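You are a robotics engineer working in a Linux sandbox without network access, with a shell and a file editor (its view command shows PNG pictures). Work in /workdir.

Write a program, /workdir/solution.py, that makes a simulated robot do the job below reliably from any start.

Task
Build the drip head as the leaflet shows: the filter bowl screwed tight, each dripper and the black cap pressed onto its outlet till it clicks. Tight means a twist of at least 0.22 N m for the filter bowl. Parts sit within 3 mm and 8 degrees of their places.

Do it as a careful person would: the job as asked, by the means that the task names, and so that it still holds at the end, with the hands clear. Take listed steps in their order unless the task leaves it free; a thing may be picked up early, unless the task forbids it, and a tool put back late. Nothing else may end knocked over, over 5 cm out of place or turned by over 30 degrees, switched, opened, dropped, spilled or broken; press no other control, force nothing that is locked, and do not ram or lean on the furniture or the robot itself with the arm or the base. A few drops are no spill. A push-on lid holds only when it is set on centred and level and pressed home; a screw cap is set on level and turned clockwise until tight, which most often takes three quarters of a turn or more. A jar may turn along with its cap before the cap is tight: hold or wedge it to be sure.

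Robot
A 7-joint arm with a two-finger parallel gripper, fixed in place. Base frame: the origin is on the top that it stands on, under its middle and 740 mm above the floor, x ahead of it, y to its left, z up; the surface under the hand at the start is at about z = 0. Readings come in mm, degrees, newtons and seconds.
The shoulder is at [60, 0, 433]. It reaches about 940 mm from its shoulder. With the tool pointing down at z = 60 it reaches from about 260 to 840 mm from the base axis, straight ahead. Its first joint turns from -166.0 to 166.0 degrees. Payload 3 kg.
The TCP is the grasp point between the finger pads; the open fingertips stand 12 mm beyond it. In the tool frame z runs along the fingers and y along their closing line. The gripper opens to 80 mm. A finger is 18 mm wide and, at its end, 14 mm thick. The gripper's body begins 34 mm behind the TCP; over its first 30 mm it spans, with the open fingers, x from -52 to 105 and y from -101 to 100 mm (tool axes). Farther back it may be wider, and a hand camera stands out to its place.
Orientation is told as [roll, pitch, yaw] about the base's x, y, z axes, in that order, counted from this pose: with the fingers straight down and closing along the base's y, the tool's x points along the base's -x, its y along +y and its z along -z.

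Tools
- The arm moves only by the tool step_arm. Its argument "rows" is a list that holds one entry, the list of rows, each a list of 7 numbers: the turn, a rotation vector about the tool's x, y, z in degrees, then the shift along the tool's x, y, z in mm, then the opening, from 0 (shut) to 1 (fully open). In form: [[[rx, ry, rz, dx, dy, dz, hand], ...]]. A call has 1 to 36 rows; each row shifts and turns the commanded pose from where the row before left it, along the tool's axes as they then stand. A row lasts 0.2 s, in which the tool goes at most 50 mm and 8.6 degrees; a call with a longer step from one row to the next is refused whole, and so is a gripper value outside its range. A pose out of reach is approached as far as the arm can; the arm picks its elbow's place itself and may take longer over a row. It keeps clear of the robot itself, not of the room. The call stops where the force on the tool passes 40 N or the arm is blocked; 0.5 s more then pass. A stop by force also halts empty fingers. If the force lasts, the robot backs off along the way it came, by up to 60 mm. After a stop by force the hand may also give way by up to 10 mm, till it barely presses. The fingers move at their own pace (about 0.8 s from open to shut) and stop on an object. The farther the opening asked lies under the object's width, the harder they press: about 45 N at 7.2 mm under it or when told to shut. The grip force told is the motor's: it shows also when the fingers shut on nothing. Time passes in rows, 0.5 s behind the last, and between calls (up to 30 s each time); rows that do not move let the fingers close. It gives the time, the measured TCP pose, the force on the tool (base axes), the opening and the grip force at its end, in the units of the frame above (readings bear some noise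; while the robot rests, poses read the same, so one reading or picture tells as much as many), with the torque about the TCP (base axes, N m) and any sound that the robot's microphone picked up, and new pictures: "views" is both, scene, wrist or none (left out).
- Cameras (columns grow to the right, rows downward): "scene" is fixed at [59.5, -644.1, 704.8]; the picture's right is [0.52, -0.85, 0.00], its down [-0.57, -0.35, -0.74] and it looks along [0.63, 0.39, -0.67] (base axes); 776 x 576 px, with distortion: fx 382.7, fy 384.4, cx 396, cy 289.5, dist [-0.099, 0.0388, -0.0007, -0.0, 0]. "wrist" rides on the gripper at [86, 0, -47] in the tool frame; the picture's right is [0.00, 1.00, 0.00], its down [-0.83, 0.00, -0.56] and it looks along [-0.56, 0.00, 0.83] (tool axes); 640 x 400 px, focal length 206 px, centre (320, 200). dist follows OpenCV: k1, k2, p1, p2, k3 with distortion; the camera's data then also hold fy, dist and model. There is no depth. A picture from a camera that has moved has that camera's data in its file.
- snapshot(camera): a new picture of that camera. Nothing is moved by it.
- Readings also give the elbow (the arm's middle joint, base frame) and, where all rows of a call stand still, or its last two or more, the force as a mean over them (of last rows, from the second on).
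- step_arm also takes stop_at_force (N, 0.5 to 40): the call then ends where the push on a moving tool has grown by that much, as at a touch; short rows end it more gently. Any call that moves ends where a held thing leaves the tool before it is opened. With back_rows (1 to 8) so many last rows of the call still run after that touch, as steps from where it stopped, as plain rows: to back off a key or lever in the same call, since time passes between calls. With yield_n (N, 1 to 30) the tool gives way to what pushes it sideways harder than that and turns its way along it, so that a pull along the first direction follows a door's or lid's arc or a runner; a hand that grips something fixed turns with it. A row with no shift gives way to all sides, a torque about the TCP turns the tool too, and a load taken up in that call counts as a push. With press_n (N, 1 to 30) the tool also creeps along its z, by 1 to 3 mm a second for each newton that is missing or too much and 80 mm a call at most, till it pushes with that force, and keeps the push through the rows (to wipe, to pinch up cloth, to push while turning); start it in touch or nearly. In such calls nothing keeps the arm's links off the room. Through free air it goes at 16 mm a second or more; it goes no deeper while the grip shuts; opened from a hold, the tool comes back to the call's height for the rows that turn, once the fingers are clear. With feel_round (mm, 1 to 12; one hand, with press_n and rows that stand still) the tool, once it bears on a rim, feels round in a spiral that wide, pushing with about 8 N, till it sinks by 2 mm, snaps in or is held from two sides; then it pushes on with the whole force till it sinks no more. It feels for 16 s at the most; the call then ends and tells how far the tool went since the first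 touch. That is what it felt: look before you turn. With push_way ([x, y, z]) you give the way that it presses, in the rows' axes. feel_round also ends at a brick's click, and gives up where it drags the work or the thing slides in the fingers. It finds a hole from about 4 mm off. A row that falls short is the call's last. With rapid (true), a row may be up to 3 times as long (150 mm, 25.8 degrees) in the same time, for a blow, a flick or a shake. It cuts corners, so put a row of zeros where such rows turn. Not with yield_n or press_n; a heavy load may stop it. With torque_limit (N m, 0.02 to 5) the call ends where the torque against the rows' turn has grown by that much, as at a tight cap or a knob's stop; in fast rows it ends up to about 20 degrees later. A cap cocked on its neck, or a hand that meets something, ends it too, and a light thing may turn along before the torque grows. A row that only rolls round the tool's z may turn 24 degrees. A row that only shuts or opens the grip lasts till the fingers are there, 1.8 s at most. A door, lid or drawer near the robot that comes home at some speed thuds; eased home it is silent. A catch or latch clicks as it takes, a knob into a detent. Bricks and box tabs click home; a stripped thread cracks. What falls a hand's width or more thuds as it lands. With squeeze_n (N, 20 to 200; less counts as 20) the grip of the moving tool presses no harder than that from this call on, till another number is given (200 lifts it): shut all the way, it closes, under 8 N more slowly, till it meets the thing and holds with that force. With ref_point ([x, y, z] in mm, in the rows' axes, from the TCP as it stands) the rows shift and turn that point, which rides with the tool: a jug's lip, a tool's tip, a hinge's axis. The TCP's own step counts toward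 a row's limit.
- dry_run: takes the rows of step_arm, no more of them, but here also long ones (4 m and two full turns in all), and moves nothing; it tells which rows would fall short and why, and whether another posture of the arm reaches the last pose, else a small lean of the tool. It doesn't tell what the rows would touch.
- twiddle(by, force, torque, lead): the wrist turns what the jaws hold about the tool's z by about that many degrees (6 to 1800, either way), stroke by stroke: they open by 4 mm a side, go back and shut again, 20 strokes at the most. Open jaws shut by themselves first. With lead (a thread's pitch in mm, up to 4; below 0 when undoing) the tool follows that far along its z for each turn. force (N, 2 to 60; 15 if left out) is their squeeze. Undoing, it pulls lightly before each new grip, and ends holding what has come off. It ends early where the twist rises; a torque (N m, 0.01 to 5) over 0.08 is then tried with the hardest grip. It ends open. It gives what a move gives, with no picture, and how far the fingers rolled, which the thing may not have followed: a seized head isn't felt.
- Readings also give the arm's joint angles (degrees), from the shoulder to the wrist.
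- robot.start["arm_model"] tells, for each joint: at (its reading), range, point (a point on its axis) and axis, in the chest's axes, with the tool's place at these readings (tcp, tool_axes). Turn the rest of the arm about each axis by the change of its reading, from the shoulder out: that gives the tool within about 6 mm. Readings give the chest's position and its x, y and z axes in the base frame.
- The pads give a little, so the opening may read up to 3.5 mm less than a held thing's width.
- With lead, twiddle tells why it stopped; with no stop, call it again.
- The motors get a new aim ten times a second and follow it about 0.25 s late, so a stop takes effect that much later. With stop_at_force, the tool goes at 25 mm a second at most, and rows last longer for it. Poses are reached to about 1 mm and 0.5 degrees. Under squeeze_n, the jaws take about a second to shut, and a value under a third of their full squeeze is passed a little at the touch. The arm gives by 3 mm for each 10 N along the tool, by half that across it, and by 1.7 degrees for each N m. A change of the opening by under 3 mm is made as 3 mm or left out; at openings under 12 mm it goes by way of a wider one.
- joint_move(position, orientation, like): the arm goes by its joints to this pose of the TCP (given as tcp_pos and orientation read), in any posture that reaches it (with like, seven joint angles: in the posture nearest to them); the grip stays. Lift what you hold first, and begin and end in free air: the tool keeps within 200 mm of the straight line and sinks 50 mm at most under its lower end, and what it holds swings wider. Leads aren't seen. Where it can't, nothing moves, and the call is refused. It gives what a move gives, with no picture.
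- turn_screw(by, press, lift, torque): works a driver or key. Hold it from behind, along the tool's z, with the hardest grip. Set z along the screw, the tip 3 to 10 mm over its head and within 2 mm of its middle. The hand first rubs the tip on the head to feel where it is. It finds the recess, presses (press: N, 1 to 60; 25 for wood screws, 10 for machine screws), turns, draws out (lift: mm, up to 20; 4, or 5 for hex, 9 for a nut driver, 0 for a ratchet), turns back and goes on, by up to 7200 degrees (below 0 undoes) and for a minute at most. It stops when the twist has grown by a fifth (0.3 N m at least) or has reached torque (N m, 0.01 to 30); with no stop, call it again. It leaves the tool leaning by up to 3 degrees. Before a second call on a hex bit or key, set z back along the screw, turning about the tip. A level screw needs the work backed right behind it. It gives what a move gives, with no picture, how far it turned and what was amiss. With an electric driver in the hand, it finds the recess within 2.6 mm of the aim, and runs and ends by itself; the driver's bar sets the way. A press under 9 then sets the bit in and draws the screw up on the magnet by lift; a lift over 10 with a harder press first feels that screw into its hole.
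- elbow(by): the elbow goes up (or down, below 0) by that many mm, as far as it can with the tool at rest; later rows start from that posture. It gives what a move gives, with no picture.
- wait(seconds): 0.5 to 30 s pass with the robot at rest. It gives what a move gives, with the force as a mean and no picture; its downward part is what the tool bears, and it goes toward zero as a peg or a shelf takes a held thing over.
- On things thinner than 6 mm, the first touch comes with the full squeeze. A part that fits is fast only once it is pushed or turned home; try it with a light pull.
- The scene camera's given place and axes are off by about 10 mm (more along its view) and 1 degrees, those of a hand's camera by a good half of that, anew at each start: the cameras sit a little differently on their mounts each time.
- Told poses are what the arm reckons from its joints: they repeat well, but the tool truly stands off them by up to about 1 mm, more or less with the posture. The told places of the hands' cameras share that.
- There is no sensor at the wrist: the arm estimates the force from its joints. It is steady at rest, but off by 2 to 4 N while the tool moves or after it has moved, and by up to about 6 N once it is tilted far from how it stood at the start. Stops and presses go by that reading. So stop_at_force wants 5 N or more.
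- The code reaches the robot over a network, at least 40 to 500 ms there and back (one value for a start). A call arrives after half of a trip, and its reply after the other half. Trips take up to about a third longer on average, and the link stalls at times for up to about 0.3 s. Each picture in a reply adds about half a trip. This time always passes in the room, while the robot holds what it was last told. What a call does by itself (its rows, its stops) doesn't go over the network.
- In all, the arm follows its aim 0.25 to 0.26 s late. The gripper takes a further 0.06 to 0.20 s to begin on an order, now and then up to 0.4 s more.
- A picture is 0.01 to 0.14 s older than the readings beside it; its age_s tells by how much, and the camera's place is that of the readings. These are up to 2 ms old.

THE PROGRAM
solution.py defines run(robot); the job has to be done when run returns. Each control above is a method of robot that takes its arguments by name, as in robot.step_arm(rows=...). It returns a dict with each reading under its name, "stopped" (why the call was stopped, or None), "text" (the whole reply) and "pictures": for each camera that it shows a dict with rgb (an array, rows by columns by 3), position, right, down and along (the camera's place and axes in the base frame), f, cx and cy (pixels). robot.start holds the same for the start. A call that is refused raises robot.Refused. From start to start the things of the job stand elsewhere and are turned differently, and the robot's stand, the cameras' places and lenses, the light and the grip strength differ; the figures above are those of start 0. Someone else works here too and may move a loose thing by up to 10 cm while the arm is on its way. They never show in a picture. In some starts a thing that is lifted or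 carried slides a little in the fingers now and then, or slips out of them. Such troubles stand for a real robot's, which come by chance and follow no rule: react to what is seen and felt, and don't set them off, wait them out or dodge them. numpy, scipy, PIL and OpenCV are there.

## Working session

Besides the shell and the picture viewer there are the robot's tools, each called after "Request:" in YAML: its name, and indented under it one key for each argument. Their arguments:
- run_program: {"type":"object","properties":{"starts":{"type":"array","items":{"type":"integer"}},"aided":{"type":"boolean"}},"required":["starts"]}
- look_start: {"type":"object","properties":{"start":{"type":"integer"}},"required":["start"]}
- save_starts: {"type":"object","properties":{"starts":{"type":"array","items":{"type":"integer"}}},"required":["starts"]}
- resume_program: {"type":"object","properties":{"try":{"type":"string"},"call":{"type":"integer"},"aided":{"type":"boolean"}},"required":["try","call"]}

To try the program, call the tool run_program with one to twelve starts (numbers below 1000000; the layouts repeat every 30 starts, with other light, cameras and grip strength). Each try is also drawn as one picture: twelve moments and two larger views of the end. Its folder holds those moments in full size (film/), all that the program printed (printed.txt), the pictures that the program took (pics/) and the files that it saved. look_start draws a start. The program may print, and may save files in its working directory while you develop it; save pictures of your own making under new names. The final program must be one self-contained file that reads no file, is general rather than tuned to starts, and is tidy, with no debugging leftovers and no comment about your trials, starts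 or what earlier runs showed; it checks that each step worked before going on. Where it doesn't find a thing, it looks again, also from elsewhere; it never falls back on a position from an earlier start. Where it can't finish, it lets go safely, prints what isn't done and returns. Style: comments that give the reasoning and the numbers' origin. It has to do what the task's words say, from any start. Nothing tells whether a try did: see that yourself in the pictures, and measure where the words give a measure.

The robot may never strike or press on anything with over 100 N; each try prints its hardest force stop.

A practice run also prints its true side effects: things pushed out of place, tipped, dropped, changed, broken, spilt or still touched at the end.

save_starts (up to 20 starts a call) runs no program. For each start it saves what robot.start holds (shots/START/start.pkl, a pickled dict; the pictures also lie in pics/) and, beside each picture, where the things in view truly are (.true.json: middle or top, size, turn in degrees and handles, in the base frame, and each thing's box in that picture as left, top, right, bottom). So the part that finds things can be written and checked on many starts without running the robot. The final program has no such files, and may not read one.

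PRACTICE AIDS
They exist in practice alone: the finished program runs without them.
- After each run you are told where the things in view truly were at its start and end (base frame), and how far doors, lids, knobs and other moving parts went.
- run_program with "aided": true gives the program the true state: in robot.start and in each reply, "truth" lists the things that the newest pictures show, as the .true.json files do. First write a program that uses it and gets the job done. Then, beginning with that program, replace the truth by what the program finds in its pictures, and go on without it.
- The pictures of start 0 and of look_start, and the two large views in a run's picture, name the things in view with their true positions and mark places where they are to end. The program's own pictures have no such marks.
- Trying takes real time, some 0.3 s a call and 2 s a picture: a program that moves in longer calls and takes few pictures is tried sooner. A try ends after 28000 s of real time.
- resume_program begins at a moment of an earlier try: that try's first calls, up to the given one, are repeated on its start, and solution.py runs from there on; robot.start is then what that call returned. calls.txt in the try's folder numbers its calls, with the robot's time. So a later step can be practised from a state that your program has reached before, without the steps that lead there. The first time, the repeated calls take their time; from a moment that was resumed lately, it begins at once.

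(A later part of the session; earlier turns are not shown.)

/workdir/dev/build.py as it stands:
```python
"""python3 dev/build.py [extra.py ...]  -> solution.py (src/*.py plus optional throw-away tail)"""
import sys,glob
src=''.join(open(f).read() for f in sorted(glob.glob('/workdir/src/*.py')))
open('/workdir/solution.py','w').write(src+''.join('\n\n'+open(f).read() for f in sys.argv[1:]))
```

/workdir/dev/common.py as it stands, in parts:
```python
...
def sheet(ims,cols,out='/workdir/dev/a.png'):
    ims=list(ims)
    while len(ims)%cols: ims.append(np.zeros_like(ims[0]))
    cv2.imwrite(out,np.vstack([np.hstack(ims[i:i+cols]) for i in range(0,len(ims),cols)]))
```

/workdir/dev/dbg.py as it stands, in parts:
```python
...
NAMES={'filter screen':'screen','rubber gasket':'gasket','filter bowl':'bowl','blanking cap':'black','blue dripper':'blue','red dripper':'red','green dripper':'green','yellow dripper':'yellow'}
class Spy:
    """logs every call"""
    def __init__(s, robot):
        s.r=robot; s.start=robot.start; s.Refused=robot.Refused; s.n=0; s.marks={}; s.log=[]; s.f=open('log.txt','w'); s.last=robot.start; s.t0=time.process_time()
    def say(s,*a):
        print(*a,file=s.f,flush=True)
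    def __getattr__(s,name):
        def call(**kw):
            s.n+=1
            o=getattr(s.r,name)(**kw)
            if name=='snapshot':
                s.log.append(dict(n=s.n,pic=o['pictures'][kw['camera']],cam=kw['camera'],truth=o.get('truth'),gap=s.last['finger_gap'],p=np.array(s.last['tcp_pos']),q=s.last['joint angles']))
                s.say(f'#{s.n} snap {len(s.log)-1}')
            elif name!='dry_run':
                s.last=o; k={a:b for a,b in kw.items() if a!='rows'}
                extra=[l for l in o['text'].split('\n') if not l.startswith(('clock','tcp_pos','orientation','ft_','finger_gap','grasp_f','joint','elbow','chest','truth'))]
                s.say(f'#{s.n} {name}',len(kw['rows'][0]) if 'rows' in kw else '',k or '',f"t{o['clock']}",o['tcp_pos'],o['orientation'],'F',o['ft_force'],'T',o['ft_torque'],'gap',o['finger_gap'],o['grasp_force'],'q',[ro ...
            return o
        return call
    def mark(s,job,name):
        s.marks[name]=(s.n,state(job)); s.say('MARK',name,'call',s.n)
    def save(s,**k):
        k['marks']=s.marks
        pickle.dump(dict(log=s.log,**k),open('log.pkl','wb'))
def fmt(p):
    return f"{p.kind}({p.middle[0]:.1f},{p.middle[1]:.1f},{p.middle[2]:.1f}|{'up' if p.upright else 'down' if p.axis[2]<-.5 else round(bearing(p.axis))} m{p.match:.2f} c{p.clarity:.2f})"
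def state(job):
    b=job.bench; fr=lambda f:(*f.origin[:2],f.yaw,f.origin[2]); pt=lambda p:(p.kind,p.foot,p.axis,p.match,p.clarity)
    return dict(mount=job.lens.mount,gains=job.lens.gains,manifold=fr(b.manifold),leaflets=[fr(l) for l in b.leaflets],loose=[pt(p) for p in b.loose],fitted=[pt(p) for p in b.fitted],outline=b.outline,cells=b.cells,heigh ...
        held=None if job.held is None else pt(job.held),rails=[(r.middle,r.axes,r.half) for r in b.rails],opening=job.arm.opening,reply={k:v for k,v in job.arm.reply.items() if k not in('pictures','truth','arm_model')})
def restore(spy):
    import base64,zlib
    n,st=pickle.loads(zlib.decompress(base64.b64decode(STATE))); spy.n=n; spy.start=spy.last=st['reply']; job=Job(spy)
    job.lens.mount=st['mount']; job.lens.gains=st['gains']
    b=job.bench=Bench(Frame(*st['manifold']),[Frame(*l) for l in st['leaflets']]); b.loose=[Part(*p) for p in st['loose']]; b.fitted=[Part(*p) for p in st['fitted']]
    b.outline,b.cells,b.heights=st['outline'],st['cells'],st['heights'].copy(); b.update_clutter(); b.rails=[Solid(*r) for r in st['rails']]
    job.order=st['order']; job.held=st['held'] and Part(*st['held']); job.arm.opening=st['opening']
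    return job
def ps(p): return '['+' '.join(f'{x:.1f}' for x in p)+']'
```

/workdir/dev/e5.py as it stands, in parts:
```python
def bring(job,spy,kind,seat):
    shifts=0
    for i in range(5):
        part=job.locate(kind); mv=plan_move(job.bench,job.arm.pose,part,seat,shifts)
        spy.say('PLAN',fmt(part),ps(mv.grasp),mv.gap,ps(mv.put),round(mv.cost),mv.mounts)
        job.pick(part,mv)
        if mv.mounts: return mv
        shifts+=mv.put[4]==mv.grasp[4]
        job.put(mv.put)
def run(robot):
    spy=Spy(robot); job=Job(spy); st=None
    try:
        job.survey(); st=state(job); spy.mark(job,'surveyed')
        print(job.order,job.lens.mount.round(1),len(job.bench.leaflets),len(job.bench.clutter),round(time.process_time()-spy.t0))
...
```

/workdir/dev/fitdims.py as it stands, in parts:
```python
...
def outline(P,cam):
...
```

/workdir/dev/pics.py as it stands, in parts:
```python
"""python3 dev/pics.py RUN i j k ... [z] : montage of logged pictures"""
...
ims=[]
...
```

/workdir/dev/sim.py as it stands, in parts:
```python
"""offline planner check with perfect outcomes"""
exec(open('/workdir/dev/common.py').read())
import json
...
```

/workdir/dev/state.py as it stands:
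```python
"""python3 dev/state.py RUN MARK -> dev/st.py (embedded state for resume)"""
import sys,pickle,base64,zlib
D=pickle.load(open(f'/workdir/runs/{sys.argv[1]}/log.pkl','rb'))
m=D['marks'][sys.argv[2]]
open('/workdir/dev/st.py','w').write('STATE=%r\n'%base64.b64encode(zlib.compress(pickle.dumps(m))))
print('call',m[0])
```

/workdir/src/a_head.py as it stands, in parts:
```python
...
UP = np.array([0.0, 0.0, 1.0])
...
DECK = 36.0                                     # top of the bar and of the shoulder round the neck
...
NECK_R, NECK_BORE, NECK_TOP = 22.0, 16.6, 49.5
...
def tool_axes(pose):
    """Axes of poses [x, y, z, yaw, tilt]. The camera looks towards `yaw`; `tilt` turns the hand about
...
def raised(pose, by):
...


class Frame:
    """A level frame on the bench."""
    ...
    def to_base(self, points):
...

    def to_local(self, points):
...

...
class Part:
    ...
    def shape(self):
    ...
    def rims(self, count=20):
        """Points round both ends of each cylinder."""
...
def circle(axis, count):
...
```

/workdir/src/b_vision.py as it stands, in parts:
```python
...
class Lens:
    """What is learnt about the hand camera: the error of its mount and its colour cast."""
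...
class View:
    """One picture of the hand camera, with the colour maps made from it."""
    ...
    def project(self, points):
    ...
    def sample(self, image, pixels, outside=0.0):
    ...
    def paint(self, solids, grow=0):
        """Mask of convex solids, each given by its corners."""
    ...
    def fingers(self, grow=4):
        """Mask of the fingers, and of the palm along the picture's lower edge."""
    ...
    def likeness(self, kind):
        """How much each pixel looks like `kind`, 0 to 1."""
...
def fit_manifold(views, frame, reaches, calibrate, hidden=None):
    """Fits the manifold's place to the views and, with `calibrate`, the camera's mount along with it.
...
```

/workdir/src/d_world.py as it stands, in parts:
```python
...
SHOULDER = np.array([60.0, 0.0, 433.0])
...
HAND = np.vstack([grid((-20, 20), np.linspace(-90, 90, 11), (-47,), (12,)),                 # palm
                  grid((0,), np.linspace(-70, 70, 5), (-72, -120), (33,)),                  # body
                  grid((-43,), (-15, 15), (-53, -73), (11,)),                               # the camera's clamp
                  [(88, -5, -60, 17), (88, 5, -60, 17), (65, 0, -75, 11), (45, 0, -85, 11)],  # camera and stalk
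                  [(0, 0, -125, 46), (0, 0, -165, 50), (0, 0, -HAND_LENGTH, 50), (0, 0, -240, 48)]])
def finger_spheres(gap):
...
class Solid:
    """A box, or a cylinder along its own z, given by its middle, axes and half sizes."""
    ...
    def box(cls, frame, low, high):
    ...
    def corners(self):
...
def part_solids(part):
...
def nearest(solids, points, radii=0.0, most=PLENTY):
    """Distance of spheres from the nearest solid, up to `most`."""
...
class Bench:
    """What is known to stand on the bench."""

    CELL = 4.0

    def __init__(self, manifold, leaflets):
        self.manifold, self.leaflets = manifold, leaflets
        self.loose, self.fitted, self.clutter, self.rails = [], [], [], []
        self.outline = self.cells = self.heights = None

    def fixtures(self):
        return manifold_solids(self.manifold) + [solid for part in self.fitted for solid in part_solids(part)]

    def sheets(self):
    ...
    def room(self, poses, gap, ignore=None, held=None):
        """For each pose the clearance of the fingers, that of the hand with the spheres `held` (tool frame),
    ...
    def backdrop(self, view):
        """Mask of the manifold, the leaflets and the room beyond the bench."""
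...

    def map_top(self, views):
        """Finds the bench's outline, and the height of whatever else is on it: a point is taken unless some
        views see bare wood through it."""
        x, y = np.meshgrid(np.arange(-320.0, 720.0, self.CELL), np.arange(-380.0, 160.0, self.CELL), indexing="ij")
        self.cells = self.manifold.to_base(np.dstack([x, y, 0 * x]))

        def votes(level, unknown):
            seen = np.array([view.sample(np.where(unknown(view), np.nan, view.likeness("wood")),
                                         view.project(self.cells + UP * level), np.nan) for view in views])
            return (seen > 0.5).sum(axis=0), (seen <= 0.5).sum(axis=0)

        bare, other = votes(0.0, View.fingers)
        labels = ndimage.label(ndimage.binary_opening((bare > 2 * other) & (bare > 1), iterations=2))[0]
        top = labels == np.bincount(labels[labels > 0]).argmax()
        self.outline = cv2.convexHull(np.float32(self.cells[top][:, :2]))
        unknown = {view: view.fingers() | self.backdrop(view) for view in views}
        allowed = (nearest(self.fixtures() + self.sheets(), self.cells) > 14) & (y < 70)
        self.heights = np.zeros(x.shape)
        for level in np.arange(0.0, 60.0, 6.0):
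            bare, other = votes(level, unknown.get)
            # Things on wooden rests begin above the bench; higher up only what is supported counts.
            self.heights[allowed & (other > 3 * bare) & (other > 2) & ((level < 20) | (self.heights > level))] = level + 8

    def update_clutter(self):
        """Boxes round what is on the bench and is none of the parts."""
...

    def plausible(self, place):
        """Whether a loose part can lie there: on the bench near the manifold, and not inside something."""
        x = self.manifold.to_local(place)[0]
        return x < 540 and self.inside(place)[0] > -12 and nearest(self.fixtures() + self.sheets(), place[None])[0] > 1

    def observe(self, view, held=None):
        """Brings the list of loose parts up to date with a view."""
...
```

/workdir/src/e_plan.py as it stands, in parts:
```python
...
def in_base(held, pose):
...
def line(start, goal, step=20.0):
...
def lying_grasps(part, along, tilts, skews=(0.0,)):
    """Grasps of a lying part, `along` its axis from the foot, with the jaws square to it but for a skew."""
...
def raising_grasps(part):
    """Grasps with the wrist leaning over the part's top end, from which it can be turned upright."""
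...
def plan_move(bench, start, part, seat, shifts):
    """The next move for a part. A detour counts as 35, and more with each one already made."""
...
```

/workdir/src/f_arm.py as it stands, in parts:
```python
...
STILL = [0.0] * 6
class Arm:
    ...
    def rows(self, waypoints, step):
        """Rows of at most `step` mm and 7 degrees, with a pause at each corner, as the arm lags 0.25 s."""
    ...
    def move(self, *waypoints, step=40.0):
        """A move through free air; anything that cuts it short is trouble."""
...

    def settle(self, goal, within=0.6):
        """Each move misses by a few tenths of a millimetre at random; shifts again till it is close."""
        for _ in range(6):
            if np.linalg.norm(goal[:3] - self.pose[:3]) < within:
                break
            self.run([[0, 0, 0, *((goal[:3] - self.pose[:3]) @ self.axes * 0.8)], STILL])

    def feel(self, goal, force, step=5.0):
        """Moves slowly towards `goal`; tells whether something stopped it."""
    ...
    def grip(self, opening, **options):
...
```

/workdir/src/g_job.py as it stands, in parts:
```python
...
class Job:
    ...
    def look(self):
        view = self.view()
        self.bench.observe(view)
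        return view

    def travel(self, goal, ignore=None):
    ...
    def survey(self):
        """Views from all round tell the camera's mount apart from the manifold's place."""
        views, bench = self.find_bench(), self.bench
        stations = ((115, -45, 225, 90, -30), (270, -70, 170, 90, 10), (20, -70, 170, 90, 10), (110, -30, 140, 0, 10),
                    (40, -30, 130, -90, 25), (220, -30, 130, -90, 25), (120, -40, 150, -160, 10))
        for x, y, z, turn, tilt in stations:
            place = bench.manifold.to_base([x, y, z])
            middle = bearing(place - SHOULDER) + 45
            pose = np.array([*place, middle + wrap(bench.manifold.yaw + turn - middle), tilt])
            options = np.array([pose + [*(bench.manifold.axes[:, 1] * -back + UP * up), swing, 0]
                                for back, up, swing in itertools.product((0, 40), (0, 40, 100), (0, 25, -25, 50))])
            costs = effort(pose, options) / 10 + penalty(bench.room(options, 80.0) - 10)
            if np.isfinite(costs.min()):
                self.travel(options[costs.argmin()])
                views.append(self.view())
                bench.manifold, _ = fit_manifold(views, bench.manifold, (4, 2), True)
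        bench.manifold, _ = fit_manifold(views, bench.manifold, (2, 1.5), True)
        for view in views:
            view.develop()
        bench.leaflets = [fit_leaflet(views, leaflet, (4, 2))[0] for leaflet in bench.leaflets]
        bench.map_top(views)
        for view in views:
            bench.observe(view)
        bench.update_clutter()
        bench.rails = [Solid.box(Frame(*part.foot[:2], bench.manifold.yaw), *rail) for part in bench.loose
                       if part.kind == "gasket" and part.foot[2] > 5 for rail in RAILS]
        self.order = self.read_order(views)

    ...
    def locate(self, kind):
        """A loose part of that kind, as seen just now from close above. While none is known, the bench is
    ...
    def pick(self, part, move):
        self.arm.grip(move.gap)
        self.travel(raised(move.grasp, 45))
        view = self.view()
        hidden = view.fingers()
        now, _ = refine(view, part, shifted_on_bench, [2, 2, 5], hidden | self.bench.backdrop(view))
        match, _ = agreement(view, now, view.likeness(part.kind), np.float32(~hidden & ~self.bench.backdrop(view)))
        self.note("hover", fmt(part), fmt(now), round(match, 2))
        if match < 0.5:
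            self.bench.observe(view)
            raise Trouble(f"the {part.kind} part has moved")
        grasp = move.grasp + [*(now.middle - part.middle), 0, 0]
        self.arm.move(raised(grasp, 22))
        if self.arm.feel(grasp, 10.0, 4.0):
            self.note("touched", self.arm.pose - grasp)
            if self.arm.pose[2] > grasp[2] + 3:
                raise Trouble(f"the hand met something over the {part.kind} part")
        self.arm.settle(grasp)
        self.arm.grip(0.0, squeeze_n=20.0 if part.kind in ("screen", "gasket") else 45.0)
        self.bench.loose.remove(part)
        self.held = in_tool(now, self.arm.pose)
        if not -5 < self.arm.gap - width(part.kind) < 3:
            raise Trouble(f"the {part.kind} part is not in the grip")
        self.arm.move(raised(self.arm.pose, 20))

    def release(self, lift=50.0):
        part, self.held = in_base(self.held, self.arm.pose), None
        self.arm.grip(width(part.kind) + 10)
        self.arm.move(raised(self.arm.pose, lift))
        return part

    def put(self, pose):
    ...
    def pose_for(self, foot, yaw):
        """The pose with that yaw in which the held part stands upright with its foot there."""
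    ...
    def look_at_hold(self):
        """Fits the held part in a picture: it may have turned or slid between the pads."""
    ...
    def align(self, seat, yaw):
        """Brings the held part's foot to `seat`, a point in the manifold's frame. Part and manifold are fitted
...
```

```bash
cd /workdir; python3 - <<'E'
s=open('dev/dbg.py').read()
s=s.replace("spy.n=n; spy.start=spy.last=st['reply']; job=Job(spy)","spy.n=n\n    if 'tcp_pos' not in spy.start: spy.start=spy.last=st['reply']\n    job=Job(spy)")
s+='''
def bring(job,spy,kind,seat):
    shifts=0
    for i in range(5):
        part=job.locate(kind); mv=plan_move(job.bench,job.arm.pose,part,seat,shifts)
        spy.say('PLAN',fmt(part),ps(mv.grasp),mv.gap,ps(mv.put),round(mv.cost),mv.mounts)
        job.pick(part,mv)
        if mv.mounts: return mv
        shifts+=mv.put[4]==mv.grasp[4]
        job.put(mv.put)
def tell(job,spy,word):
    o=spy.snapshot(camera='wrist'); print([(t['centre'],t['tilt'],t['yaw']) for t in o['truth'] if word in t['name']],ps(job.arm.pose),job.arm.force,job.arm.reply['ft_torque'])
'''
open('dev/dbg.py','w').write(s)
s=open('src/f_arm.py').read()
s=s.replace("    def settle(",'''    def lift(self, by):
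        """Straight up, from a touch or a press."""
        self.run(self.rows([raised(self.pose, by)], 25.0) + [STILL])

    def settle(''')
open('src/f_arm.py','w').write(s)
s=open('src/g_job.py').read()
s=s.replace("self.arm.move(raised(self.arm.pose, lift))","self.arm.lift(lift)").replace("self.arm.move(raised(self.arm.pose, 20))","self.arm.lift(20)")
open('src/g_job.py','w').write(s)
E
cat > dev/e6.py <<'E'
def run(robot):
    spy=Spy(robot); job=restore(spy); spy.n=62; arm=job.arm; m=job.bench.manifold
    try:
        arm.lift(30)
        mv=bring(job,spy,'screen',m.to_base([0,0,DECK])); job.look_at_hold()
        job.travel(job.pose_for(m.to_base([0,0,NECK_TOP+12]),mv.put[3]))
        f=job.align([0,0,NECK_TOP+4],mv.put[3]); spy.mark(job,'screen_hover'); tell(job,spy,'screen')
        arm.feel(raised(arm.pose,-25),6.,1.5); tell(job,spy,'screen'); print(f.to_local(in_base(job.held,arm.pose).foot))
        job.bench.fitted.append(job.release()); tell(job,spy,'screen'); spy.mark(job,'screen_done')
        mv=bring(job,spy,'bowl',m.to_base([0,0,DECK+4])); job.look_at_hold(); tell(job,spy,'bowl')
        job.travel(job.pose_for(m.to_base([0,0,112]),mv.put[3])); spy.mark(job,'bowl_hover')
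    except Exception: print(traceback.format_exc()[-600:])
    spy.save(state=None)
E
tail -1 runs/022_start2/calls.txt; python3 dev/state.py 020_start2 gasket_done; python3 dev/build.py dev/dbg.py dev/st.py dev/e6.py
```

```text
62 138.6 s step_arm
call 52
```

Request:
resume_program:
  try: "022_start2"
  call: 62
  aided: true

```text
start 2: the program ran to its end; ended at 192 s after 29 calls; force stops 0; side effects: none; picture: runs/023_start2/film.png
truly, at the start (base frame, mm): filter screen middle [686.0, 80.0, 31.0], turned 118.0 degrees; rubber gasket middle [836.0, -84.0, 12.0], turned 94.0 degrees; filter bowl middle [685.0, -44.0, 27.0], turned -1.0 degrees; blue dripper middle [709.0, 319.0, 10.0], turned 10.0 degrees; red dripper middle [775.0, 147.0, 10.0], turned 131.0 degrees; blanking cap middle [836.0, 69.0, 10.0], turned 98.0 degrees; yellow dripper middle [827.0, 133.0, 10.0], turned 119.0 degrees; red dripper middle [765.0, 278.0, 10.0], turned 16.0 degrees; green dripper middle [826.0, -12.0, 10.0], turned -73.0 degrees; leaflet middle [426.0, 86.0, 133.0], turned 74.0 degrees
truly, at the end (base frame, mm): filter screen middle [636.0, 48.0, 67.0], turned 116.0 degrees; rubber gasket middle [637.0, 48.0, 38.0], turned 101.0 degrees; filter bowl middle [685.0, -44.0, 27.0], turned -1.0 degrees; blue dripper middle [709.0, 319.0, 10.0], turned 10.0 degrees; red dripper middle [775.0, 147.0, 10.0], turned 131.0 degrees; blanking cap middle [836.0, 69.0, 10.0], turned 98.0 degrees; yellow dripper middle [827.0, 133.0, 10.0], turned 119.0 degrees; red dripper middle [765.0, 278.0, 10.0], turned 16.0 degrees; green dripper middle [826.0, -12.0, 10.0], turned -73.0 degrees; leaflet middle [426.0, 86.0, 133.0], turned 74.0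 degrees
[([636.0, 48.0, 85.0], 2, 116.0)] [635.7 48.9 99.2 19.9 2.4] [-0.6 -0.2  0.1] [0.21, -0.13, -0.08]
[([637.0, 48.0, 67.0], 2, 116.0)] [636.5 49.0 82.0 19.8 2.5] [-0.6  0.   2.2] [0.13, -0.13, 0.13]
[ 0.22672194 -0.71768803 36.04424479]
[([636.0, 48.0, 67.0], 0, 116.0)] [635.9 48.6 132.5 19.9 2.5] [ 1.2 -0.8 -0.6] [0.23, -0.04, -0.1]
Traceback (most recent call last):
  File "solution.py", line 1614, in run
    mv=bring(job,spy,'bowl',m.to_base([0,0,DECK+4])); job.look_at_hold(); tell(job,spy,'bowl')
  File "solution.py", line 1592, in bring
    part=job.locate(kind); mv=plan_move(job.bench,job.arm.pose,part,seat,shifts)
                              ~~~~~~~~~^^^^^^^^^^^^^^^^^^^^^^^^^^^^^^^^^^^^^^^^^
  File "solution.py", line 1261, in plan_move
    raise Trouble(f"no way to take the {part.kind} part")
<run_path>.Trouble: no way to take the bowl part
```

```bash
cd /workdir; grep -v 'step_arm' runs/023_start2/log.txt | cut -c1-200; grep -E 'stopped|sound|heard' runs/023_start2/log.txt | cut -c1-250
```

```text
#65 snap 0
PLAN screen(685.7,80.8,31.0|up m0.89 c1.00) [685.7 80.8 46.0 22.4 0.0] 40.0 [635.6 48.8 82.4 19.8 0.0] 5 True
#68 snap 1
hover screen(685.7,80.8,31.0|up m0.89 c1.00) screen(686.1,81.3,31.0|up m1.00 c0.00) 0.94
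#74 snap 2
hold [-0.8  0.1 45.8] [ 0.  0. -1.] -> [-1.9  0.4 45.8] [ 0.034 -0.002 -0.999] 0.6
#76 snap 3
hold [-1.9  0.4 45.8] [ 0.034 -0.002 -0.999] -> [-3.3  0.3 45.8] [ 0.044 -0.002 -0.999] 0.5
align [ 1.3  0.4 -0.1] 120 [ 1.  -0.4 -7.9  0.   0.8]
#78 snap 4
hold [-3.3  0.3 45.8] [ 0.044 -0.002 -0.999] -> [-3.3  0.2 45.4] [ 0.025 -0.003 -1.   ] 0.45
align [ 1.4  0.6 -0. ] 115 [-1.   0.1 -0.3 -0.  -1. ]
MARK screen_hover call 83
#84 snap 5
#86 snap 6
#89 snap 7
MARK screen_done call 89
#91 snap 8
#85 step_arm 17 {'stop_at_force': 6.0} t182.7 [636.5, 49.0, 82.0] [-0.3, 2.5, 19.8] F [-0.6, 0.0, 2.2] T [0.13, -0.13, 0.13] gap 24.9 18.1 q [18, 43, -12, 114, 17, 27, -26] stopped in row 14: the force on the tool changed by as much as was asked; the
```

```bash
cd /workdir; cat > dev/load.py <<'E'
exec(open('/workdir/dev/common.py').read())
exec(open('/workdir/dev/dbg.py').read().split('class Spy')[0]); exec('def fmt'+open('/workdir/dev/dbg.py').read().split('def fmt')[1])
def bench_of(st):
    b=Bench(Frame(*st['manifold']),[Frame(*l) for l in st['leaflets']]); b.loose=[Part(*p) for p in st['loose']]; b.fitted=[Part(*p) for p in st['fitted']]
    b.outline,b.cells,b.heights=st['outline'],st['cells'],st['heights'].copy(); b.update_clutter(); b.rails=[Solid(*r) for r in st['rails']]
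    lens=Lens(); lens.mount=st['mount']; lens.gains=st['gains']
    return b,lens
def load(run,mark=None):
    D=pickle.load(open(f'/workdir/runs/{run}/log.pkl','rb')); st=D['marks'][mark][1] if mark else list(D['marks'].values())[-1][1]
    return (D,st,*bench_of(st))
def plot(b,poses=(),gap=40,s=1.3):
    m=b.manifold; im=np.full((int(640*s),int(1000*s),3),255,np.uint8)
    def px(P): L=m.to_local(np.atleast_2d(P)); return np.int32(np.c_[(L[:,0]+300)*s,(330-L[:,1])*s])
    cv2.polylines(im,[px(np.c_[b.outline[:,0],np.zeros(len(b.outline))])],True,(0,150,200))
    for S,c in ((b.fixtures(),(90,90,90)),(b.sheets(),(200,200,200)),(b.clutter,(255,0,255)),(b.rails,(0,150,200))):
        for x in S: cv2.polylines(im,[cv2.convexHull(px(x.corners()))],True,c)
    for x in b.clutter: cv2.putText(im,f'{2*x.half[2]:.0f}',tuple(px(x.middle)[0]),0,.35,(255,0,255))
    C=dict(red=(0,0,255),blue=(255,0,0),green=(0,180,0),yellow=(0,220,220),black=(0,0,0),bowl=(150,150,0),gasket=(0,100,255),screen=(120,120,120))
    for p in b.loose:
        for r in p.rims(): cv2.fillConvexPoly(im,cv2.convexHull(px(r)),C[p.kind])
    cv2.line(im,tuple(px(m.origin)[0]),tuple(px(SHOULDER)[0]),(0,200,0))
    for q in poses:
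        for sp in np.vstack([finger_spheres(gap),HAND[:33]]): cv2.circle(im,tuple(px(tool_axes(q)@sp[:3]+q[:3])[0]),int(sp[3]*s)+1,(255,150,0))
    return im
E
cat > dev/t12.py <<'E'
exec(open('dev/load.py').read())
D,st,b,lens=load('023_start2','screen_done')
p=[p for p in b.loose if p.kind=='bowl'][0]; print(fmt(p))
for G in (raising_grasps(p),lying_grasps(p,37,(0,20,-20,30,-30,45))):
    for g,r in zip(G,b.room(G,56,p)): print(ps(g),r.round())
cv2.imwrite('dev/a.png',plot(b))
E
python3 dev/t12.py
```

```text
bowl(684.1,-42.9,27.2|0 m0.91 c0.92)
[703.6 -43.0 26.2 -0.2 35.0] [-1. 30. 32. -1.]
[703.6 -43.0 26.2 -0.2 40.0] [-20. -20. -20. -20.]
[703.6 -43.0 26.2 -0.2 45.0] [-40. -40. -40. -40.]
[703.6 -43.0 26.2 -0.2 50.0] [-59. -59. -59. -59.]
[703.6 -43.0 26.2 179.8 -34.0] [-1. -0. 32.  3.]
[703.6 -43.0 26.2 179.8 -40.0] [-20. -20. -20. -20.]
[686.1 -43.0 27.1 -0.2 0.0] [-2.  3. 32. 30.]
[686.1 -43.0 27.1 -0.2 20.0] [-2. 20. 32. 30.]
[686.1 -43.0 27.1 -0.2 -20.0] [ -2. -14.  29.  18.]
[686.1 -43.0 27.1 -0.2 30.0] [-2. 19. 32. 30.]
[686.1 -43.0 27.1 -0.2 -30.0] [ -2. -20.  13.   3.]
[686.1 -43.0 27.1 -0.2 45.0] [-23. -23. -23. -23.]
[686.1 -43.0 27.1 179.8 0.0] [-2.  3. 32. 15.]
[686.1 -43.0 27.1 179.8 20.0] [ -2. -14.  29.  18.]
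[686.1 -43.0 27.1 179.8 -20.0] [-2. 20. 32. 16.]
[686.1 -43.0 27.1 179.8 30.0] [ -2. -20.  13.   3.]
[686.1 -43.0 27.1 179.8 -30.0] [-2. 14. 32. 17.]
[686.1 -43.0 27.1 179.8 45.0] [ -2. -23. -11. -18.]
```

View /workdir/dev/a.png

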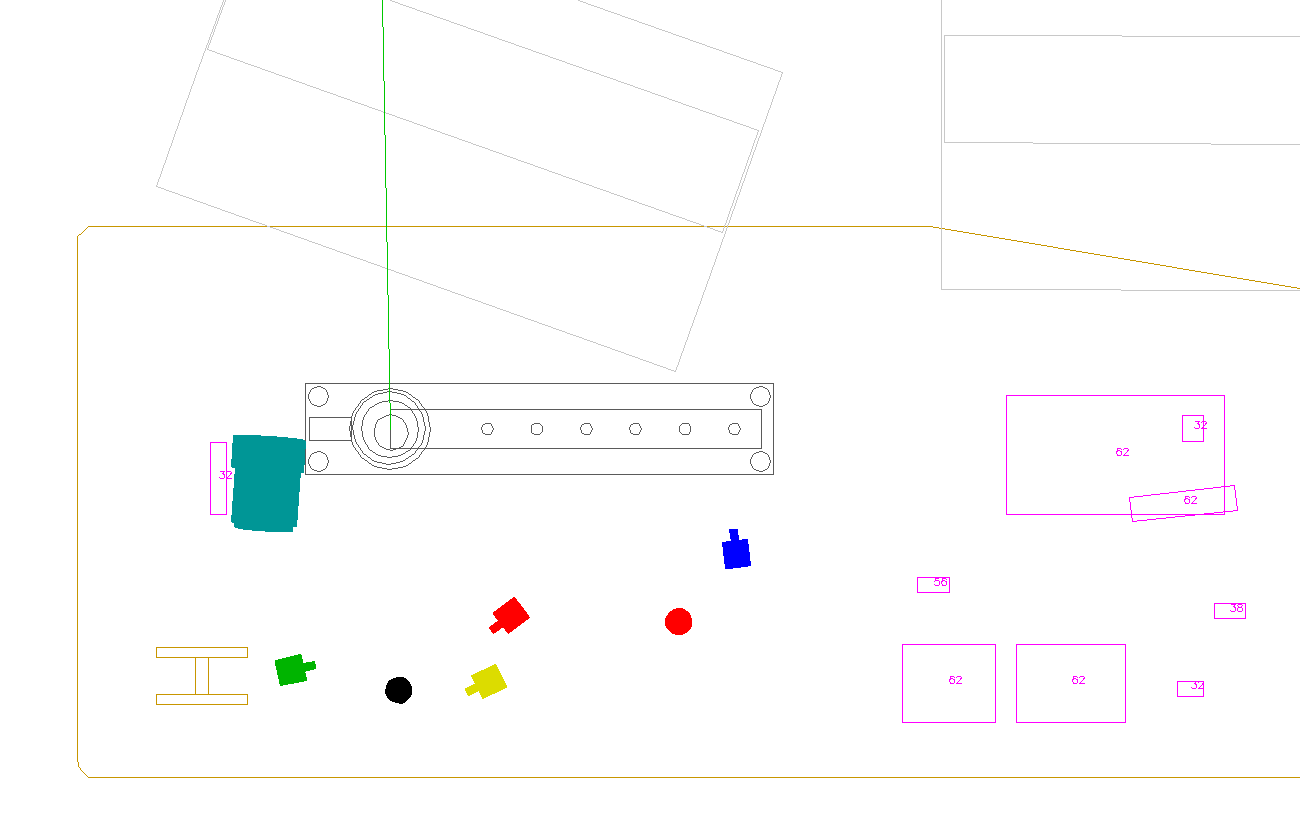

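```bash
cd /workdir; python3 - <<'E'
s=open('src/d_world.py').read()
a=s.index("    def map_top"); b=s.index("    def plausible")
s=s[:a]+'''    def votes(self, view, unknown, levels):
        """For points at these levels over the bench: does the view see bare wood through them, or something else?"""
        seen = view.sample(np.where(unknown, np.nan, view.likeness("wood")),
                           view.project(self.cells + UP * np.reshape(levels, (-1, 1, 1, 1))), np.nan)
        return np.array([seen > 0.5, seen <= 0.5], np.int16)

    def find_outline(self, views):
        bare, other = sum(self.votes(view, view.fingers(), 0.0) for view in views)[:, 0]
        labels = ndimage.label(ndimage.binary_opening((bare > 2 * other) & (bare > 1), iterations=2))[0]
        self.outline = cv2.convexHull(np.float32(self.cells[labels == np.bincount(labels[labels > 0]).argmax()][:, :2]))

    def carve(self, views):
        """Puts boxes round what is on the bench and is none of the parts: a point counts as taken unless bare
        wood has been seen through it."""
        for view in views:
            parts = view.paint([rim for part in self.loose for rim in part.rims()], 3)
            self.tally = self.tally + self.votes(view, view.fingers() | self.backdrop(view) | parts, self.LEVELS)
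        known = self.fixtures() + self.sheets() + [solid for part in self.loose for solid in part_solids(part)]
        self.tally[1][:, nearest(known, self.cells + UP * 6) < 12] = 0
        taken = (self.tally[1] > 2) & (self.tally[0] < 1.5)
        heights = np.logical_and.accumulate(taken).sum(axis=0) * (self.LEVELS[1] - self.LEVELS[0])
        labels, count = ndimage.label(ndimage.binary_opening(heights > 0, np.ones((3, 3))))
        self.clutter = []
        for blob in (labels == label for label in range(1, count + 1)):
            middle, size, angle = cv2.minAreaRect(np.float32(self.cells[blob][:, :2]))
            half = np.array(size) / 2 + self.CELL / 2
            self.clutter.append(Solid.box(Frame(*middle, angle), (*-half, 0), (*half, heights[blob].max() + 4)))

'''+s[b:]
s=s.replace("    CELL = 4.0\n","    CELL, LEVELS = 4.0, np.arange(2.0, 64.0, 6.0)\n")
s=s.replace("        self.outline = self.cells = self.heights = None\n","""        x, y = np.meshgrid(np.arange(-320.0, 660.0, self.CELL), np.arange(-340.0, 130.0, self.CELL))
        self.cells, self.tally, self.outline = manifold.to_base(np.dstack([x, y, 0 * x])), 0, None
""")
open('src/d_world.py','w').write(s)
s=open('src/g_job.py').read()
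s=s.replace("bench.map_top(views)","bench.find_outline(views)").replace("bench.update_clutter()","bench.carve(views)")
s=s.replace("        self.bench.observe(view)\n        return view","        self.bench.observe(view)\n        self.bench.carve([view])\n        return view")
open('src/g_job.py','w').write(s)
for f in ('dev/dbg.py','dev/load.py'):
    s=open(f).read()
    s=s.replace("cells=b.cells,heights=b.heights.copy()","cells=b.cells.astype('f4'),tally=np.int8(b.tally)")
    s=s.replace("b.outline,b.cells,b.heights=st['outline'],st['cells'],st['heights'].copy(); b.update_clutter()","b.outline=st['outline']; b.tally=np.int16(st.get('tally',np.zeros((2,len(b.LEVELS),*b.cells.shape[:2])))); b.cells=st['cells'].astype(float) if 'tally' in st else b.cells; b.carve([])")
    open(f,'w').write(s)
E
cat > dev/t12.py <<'E'
exec(open('dev/load.py').read())
ims=[]
for run in ('010_start2','010_start6'):
    D,st,b,lens=load(run,'surveyed'); V=[View(l['pic'],l['gap'],lens) for l in D['log'][:11]]
    t=time.time(); b.find_outline(V); b.carve(V); print(time.time()-t); ims.append(plot(b,s=1.)[200:])
sheet(ims,1)
E
python3 dev/t12.py
cat > dev/e6.py <<'E'
def run(robot):
    spy=Spy(robot); job=restore(spy); arm=job.arm; m=job.bench.manifold
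    try:
        mv=bring(job,spy,'bowl',m.to_base([0,0,DECK+4])); job.look_at_hold(); tell(job,spy,'bowl')
        job.travel(job.pose_for(m.to_base([0,0,112]),mv.put[3])); spy.mark(job,'bowl_hover')
    except Exception: print(traceback.format_exc()[-600:])
    spy.save(state=None)
E
python3 dev/state.py 023_start2 screen_done; python3 dev/build.py dev/dbg.py dev/st.py dev/e6.py
```

```text
0.4253501892089844
0.43168020248413086
call 89
```

View /workdir/dev/a.png

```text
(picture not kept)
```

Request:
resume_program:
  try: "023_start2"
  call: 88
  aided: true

```text
start 2: the program ran to its end; ended at 298 s after 55 calls; force stops 0; side effects: dr bowl is still touched; picture: runs/024_start2/film.png
truly, at the start (base frame, mm): filter screen middle [686.0, 80.0, 31.0], turned 118.0 degrees; rubber gasket middle [836.0, -84.0, 12.0], turned 94.0 degrees; filter bowl middle [685.0, -44.0, 27.0], turned -1.0 degrees; blue dripper middle [709.0, 319.0, 10.0], turned 10.0 degrees; red dripper middle [775.0, 147.0, 10.0], turned 131.0 degrees; blanking cap middle [836.0, 69.0, 10.0], turned 98.0 degrees; yellow dripper middle [827.0, 133.0, 10.0], turned 119.0 degrees; red dripper middle [765.0, 278.0, 10.0], turned 16.0 degrees; green dripper middle [826.0, -12.0, 10.0], turned -73.0 degrees; leaflet middle [426.0, 86.0, 133.0], turned 74.0 degrees
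truly, at the end (base frame, mm): filter screen middle [636.0, 48.0, 67.0], turned 116.0 degrees; rubber gasket middle [637.0, 48.0, 38.0], turned 101.0 degrees; filter bowl middle [636.0, 48.0, 148.0], turned -127.0 degrees; blue dripper middle [709.0, 319.0, 10.0], turned 10.0 degrees; red dripper middle [775.0, 147.0, 10.0], turned 131.0 degrees; blanking cap middle [836.0, 69.0, 10.0], turned 98.0 degrees; yellow dripper middle [827.0, 133.0, 10.0], turned 119.0 degrees; red dripper middle [765.0, 278.0, 10.0], turned 16.0 degrees; green dripper middle [826.0, -12.0, 10.0], turned -73.0 degrees; leaflet middle [426.0, 86.0, 133.0], turned 74.0 degrees
[([719.0, -87.0, 55.0], 0, -125.0)] [719.0 -85.9 74.0 37.2 -0.0] [ 1.5 -0.7 -0.4] [0.06, 0.06, -0.11]
```

```bash
cd /workdir; grep -v 'step_arm' runs/024_start2/log.txt | cut -c1-200; grep -E 'stopped|sound|heard' runs/024_start2/log.txt | cut -c1-250
```

```text
#91 snap 0
PLAN bowl(684.0,-42.3,27.2|-1 m0.95 c1.00) [686.0 -42.3 27.1 -1.1 30.0] 64.0 [720.3 -87.7 27.5 -80.0 30.0] 28 False
#94 snap 1
hover bowl(684.0,-42.3,27.2|-1 m0.95 c1.00) bowl(684.5,-42.7,27.2|-1 m1.00 c0.00) 0.93
#106 snap 2
#112 snap 3
PLAN bowl(718.0,-84.2,27.2|-79 m0.95 c1.00) [721.6 -103.4 26.2 -79.3 45.0] 64.0 [719.9 -85.8 54.9 47.6 -48.0] 18 False
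#115 snap 4
hover bowl(718.0,-84.2,27.2|-79 m0.95 c1.00) bowl(718.3,-84.0,27.2|-79 m1.00 c0.00) 0.93
#122 elbow  {'by': 100} t257.7 [720.3, -85.6, 75.2] [0.1, -48.0, 47.8] F [0.0, 0.1, 1.1] T [0.03, -0.03, -0.13] gap 50.4 25.9 q [-26, 54, 15, 99, 79, 32, -138] out of reach, approached as far as the a
#123 snap 5
#129 snap 6
PLAN bowl(718.4,-86.4,35.0|up m0.87 c1.00) [718.4 -86.4 54.0 37.5 0.0] 64.0 [635.6 48.8 94.4 34.8 0.0] 5 True
#132 elbow  {'by': 100} t277.2 [718.5, -86.3, 99.3] [0.2, -0.2, 37.7] F [0.2, 1.8, 1.7] T [-0.04, 0.02, -0.09] gap 64.5 0.1 q [9, 51, -17, 96, 24, 36, -59] out of reach, approached as far as the arm c
#133 snap 7
hover bowl(718.4,-86.4,35.0|up m0.87 c1.00) bowl(718.8,-86.3,35.0|up m1.00 c0.00) 0.89
#142 snap 8
hold [ 0.1 -0.2 53.9] [ 0.  0. -1.] -> [-0.3  0.4 54.2] [ 0.024 -0.005 -1.   ] 0.68
#143 snap 9
MARK bowl_hover call 144
```

```bash
cd /workdir; grep -E "squeeze|#14[0-4]|#12[0-7]" runs/024_start2/log.txt | cut -c1-200; cat > dev/e6.py <<'E'
def run(robot):
    spy=Spy(robot); job=restore(spy); arm=job.arm; m=job.bench.manifold
    try:
        job.held.foot=np.array([0,0,54.]); job.held.axis=-UP
        g=job.pose_for(m.to_base([0,0,104]),arm.pose[3]); arm.move(g); v=job.view()
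        f,n=fit_manifold([v],m,(3,2),False,v.paint(in_base(job.held,arm.pose).rims()+[r for p in job.bench.fitted for r in p.rims()],2)); print(f.origin-m.origin,n)
        g=job.pose_for(m.to_base([0.,-.5,104]),arm.pose[3]); arm.settle(g)
        arm.feel(raised(g,-46),8.,4.); arm.settle(raised(g,-46),.45); tell(job,spy,'bowl')
        arm.feel(raised(g,-70),6.,1.5); tell(job,spy,'bowl'); spy.mark(job,'bowl_on')
        for k in range(6):
            arm.run([[0,0,6,0,0,0]]*4,press_n=6.,torque_limit=.3); tell(job,spy,'bowl')
    except Exception: print(traceback.format_exc()[-600:])
    spy.save(state=None)
E
python3 dev/state.py 024_start2 bowl_hover; python3 dev/build.py dev/dbg.py dev/st.py dev/e6.py; tail -2 runs/024_start2/calls.txt
```

```text
#103 step_arm 1 {'squeeze_n': 45.0} t214.5 [687.2, -43.0, 28.1] [-0.2, 28.7, -1.2] F [0.1, -0.7, 17.4] T [0.21, -0.43, 0.03] gap 50.4 25.6 q [8, 70, -16, 67, 15, 74, -9] mean force: [0.96, -1.13, 17.9
#118 step_arm 1 {'squeeze_n': 45.0} t243.9 [721.9, -102.7, 26.3] [-0.1, 45.1, -79.0] F [0.6, -0.2, 2.1] T [-0.04, 0.06, -0.04] gap 50.4 25.8 q [-13, 77, -11, 57, 50, 80, 37] mean force: [0.63, -0.11, 
#120 step_arm 36  t253.7 [720.1, -86.0, 74.7] [0.1, -48.1, 47.5] F [-0.6, -0.4, 0.7] T [0.06, -0.03, -0.1] gap 50.4 26.5 q [-59, 72, 49, 106, 14, 9, -101] 
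#121 step_arm 2  t255.2 [720.1, -85.8, 74.7] [0.1, -48.1, 47.5] F [-0.5, -0.3, 0.6] T [0.05, -0.03, -0.09] gap 50.4 25.8 q [-59, 72, 49, 106, 14, 9, -101] mean force: [-0.57, -0.26, 0.69]
#122 elbow  {'by': 100} t257.7 [720.3, -85.6, 75.2] [0.1, -48.0, 47.8] F [0.0, 0.1, 1.1] T [0.03, -0.03, -0.13] gap 50.4 25.9 q [-26, 54, 15, 99, 79, 32, -138] out of reach, approached as far as the a
#123 snap 5
#124 step_arm 3  t260.1 [719.0, -85.8, 62.5] [0.1, -48.0, 47.2] F [1.4, 3.2, 0.7] T [-0.14, 0.15, -0.13] gap 50.4 26.1 q [-26, 56, 16, 98, 80, 31, -139] mean force: [1.25, 2.44, 0.99]
#125 step_arm 6 {'stop_at_force': 7.0} t262.3 [720.2, -85.8, 55.3] [0.0, -48.2, 47.9] F [0.1, 1.4, 2.6] T [0.03, -0.16, -0.11] gap 50.4 25.9 q [-26, 57, 16, 97, 79, 31, -140] 
#126 step_arm 1  t264.1 [720.1, -85.8, 54.2] [0.0, -48.3, 47.9] F [-1.6, 0.8, 0.4] T [0.03, -0.11, -0.24] gap 60.3 0.0 q [-26, 57, 16, 97, 79, 31, -140] mean force: [-1.1, 0.97, 1.97]
#127 step_arm 3  t266.0 [720.3, -85.6, 104.1] [0.0, -48.2, 47.9] F [1.4, -0.5, 1.6] T [-0.02, 0.16, -0.11] gap 60.3 0.0 q [-27, 50, 16, 102, 78, 32, -136] 
#140 step_arm 1 {'squeeze_n': 45.0} t290.0 [718.8, -86.1, 53.9] [-0.1, 0.0, 37.2] F [0.3, 0.7, 0.7] T [-0.03, -0.03, -0.02] gap 50.7 25.6 q [7, 57, -16, 93, 24, 34, -59] mean force: [0.22, 0.7, 0.66]
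#141 step_arm 2  t291.5 [719.0, -85.9, 74.0] [-0.1, 0.0, 37.2] F [1.5, -0.7, -0.4] T [0.06, 0.06, -0.11] gap 50.7 26.1 q [8, 54, -16, 94, 23, 35, -59] 
#142 snap 8
#143 snap 9
#144 step_arm 15  t297.4 [636.2, 48.7, 166.6] [0.4, 1.4, 35.0] F [-1.3, 0.5, 0.8] T [0.05, -0.14, 0.0] gap 50.7 26.2 q [25, 32, -20, 119, 18, 33, -42] mean force: [-1.63, 0.36, 1.36]
call 144
142 292.9 s snapshot
143 297.4 s step_arm
```

Request:
resume_program:
  try: "024_start2"
  call: 143
  aided: true

```text
start 2: the program ran to its end; ended at 325 s after 19 calls; force stops 0; side effects: dr bowl is still touched; picture: runs/025_start2/film.png
truly, at the start (base frame, mm): filter screen middle [686.0, 80.0, 31.0], turned 118.0 degrees; rubber gasket middle [836.0, -84.0, 12.0], turned 94.0 degrees; filter bowl middle [685.0, -44.0, 27.0], turned -1.0 degrees; blue dripper middle [709.0, 319.0, 10.0], turned 10.0 degrees; red dripper middle [775.0, 147.0, 10.0], turned 131.0 degrees; blanking cap middle [836.0, 69.0, 10.0], turned 98.0 degrees; yellow dripper middle [827.0, 133.0, 10.0], turned 119.0 degrees; red dripper middle [765.0, 278.0, 10.0], turned 16.0 degrees; green dripper middle [826.0, -12.0, 10.0], turned -73.0 degrees; leaflet middle [426.0, 86.0, 133.0], turned 74.0 degrees
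truly, at the end (base frame, mm): rubber gasket middle [637.0, 48.0, 38.0], turned 101.0 degrees; filter bowl middle [636.0, 48.0, 83.0], turned 88.0 degrees; blue dripper middle [709.0, 319.0, 10.0], turned 10.0 degrees; red dripper middle [775.0, 147.0, 10.0], turned 131.0 degrees; blanking cap middle [836.0, 69.0, 10.0], turned 98.0 degrees; yellow dripper middle [827.0, 133.0, 10.0], turned 119.0 degrees; red dripper middle [765.0, 278.0, 10.0], turned 16.0 degrees; green dripper middle [826.0, -12.0, 10.0], turned -73.0 degrees; leaflet middle [426.0, 86.0, 133.0], turned 74.0 degrees; long axle sleeve middle [728.0, 470.0, 19.0], turned 94.0 degrees
[ 0.76797292  0.52953191 -0.16629881] 167
[([636.0, 48.0, 93.0], 0, -127.0)] [636.1 49.1 112.2 35.0 -0.2] [-1.3 -0.1  2.7] [0.16, -0.27, 0.13]
[([636.0, 48.0, 84.0], 0, -128.0)] [636.6 48.7 103.9 35.0 -0.3] [-0.3  1.8  1.6] [-0.02, 0.0, 0.06]
[([636.0, 48.0, 84.0], 0, -152.0)] [636.7 48.6 103.6 10.9 -0.2] [ 1.7 -4.2  6. ] [0.35, 0.07, 0.1]
[([636.0, 48.0, 84.0], 0, -176.0)] [636.7 48.4 103.4 -13.1 -0.2] [ 0.9 -1.6  7.2] [0.19, 0.04, -0.02]
[([636.0, 48.0, 83.0], 0, 160.0)] [636.5 48.2 103.0 -36.9 -0.2] [ 2.  -2.1  3.7] [0.25, 0.01, 0.1]
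[([636.0, 48.0, 83.0], 0, 136.0)] [636.3 48.1 102.8 -61.1 -0.2] [ 0.1 -1.9  4.8] [0.08, 0.02, 0.07]
[([636.0, 48.0, 83.0], 0, 112.0)] [636.1 48.1 102.5 -84.9 -0.1] [-0.3  0.1  5.8] [-0.14, 0.21, 0.02]
[([636.0, 48.0, 83.0], 0, 88.0)] [635.7 48.2 102.5 -108.8 -0.0] [-1.5 -2.6  5.7] [0.32, 0.29, 0.0]
```

```bash
cd /workdir; grep -E 'stopped|sound|heard' runs/025_start2/log.txt | cut -c1-450;  python3 dev/pics.py 025_start2 0 1 2 z
```

```text
#150 step_arm 16 {'stop_at_force': 6.0} t308.3 [636.6, 48.7, 103.9] [0.0, -0.3, 35.0] F [-0.3, 1.8, 1.6] T [-0.02, 0.0, 0.06] gap 50.7 25.4 q [21, 40, -15, 117, 22, 25, -46] stopped in row 7: the force on the tool changed by as much as was asked; the commanded pose now lies on the row's line, as far along as the tool got
```

View /workdir/dev/a.png

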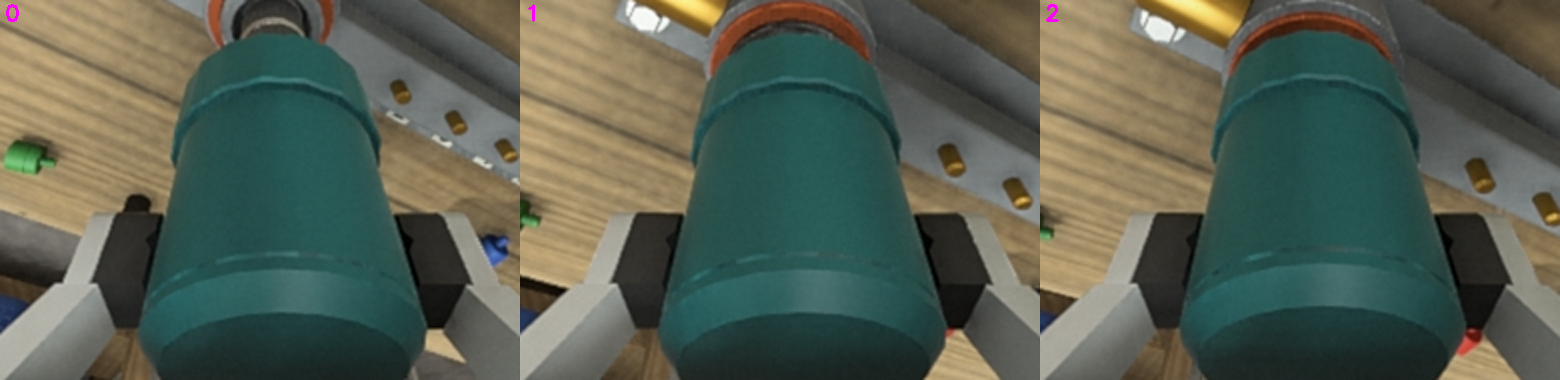

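```bash
cd /workdir; cat > dev/e6.py <<'E'
def run(robot):
    spy=Spy(robot); job=restore(spy); arm=job.arm; m=job.bench.manifold
    try:
        arm.lift(1.5)
        for k in range(7):
            arm.grip(60); arm.run([[0,0,-20,0,0,0]]*7+[STILL]); arm.grip(0,squeeze_n=200)
            o=arm.run([[0,0,7,0,0,0]]*20,press_n=4.,torque_limit=.25); tell(job,spy,'bowl')
            if o['stopped']: print(o['stopped']); break
        spy.mark(job,'snug')
        for k in range(5):
            arm.run([[0,0,2,0,0,0]]*2+[STILL]*2); tell(job,spy,'bowl')
        print([t for t in spy.snapshot(camera='wrist')['truth'] if 'bowl' in t['name']])
    except Exception: print(traceback.format_exc()[-600:])
    spy.save(state=None)
E
python3 dev/state.py 025_start2 bowl_on; python3 dev/build.py dev/dbg.py dev/st.py dev/e6.py; tail -2 runs/025_start2/calls.txt
```

```text
call 151
161 324.3 s step_arm
162 324.8 s snapshot
```

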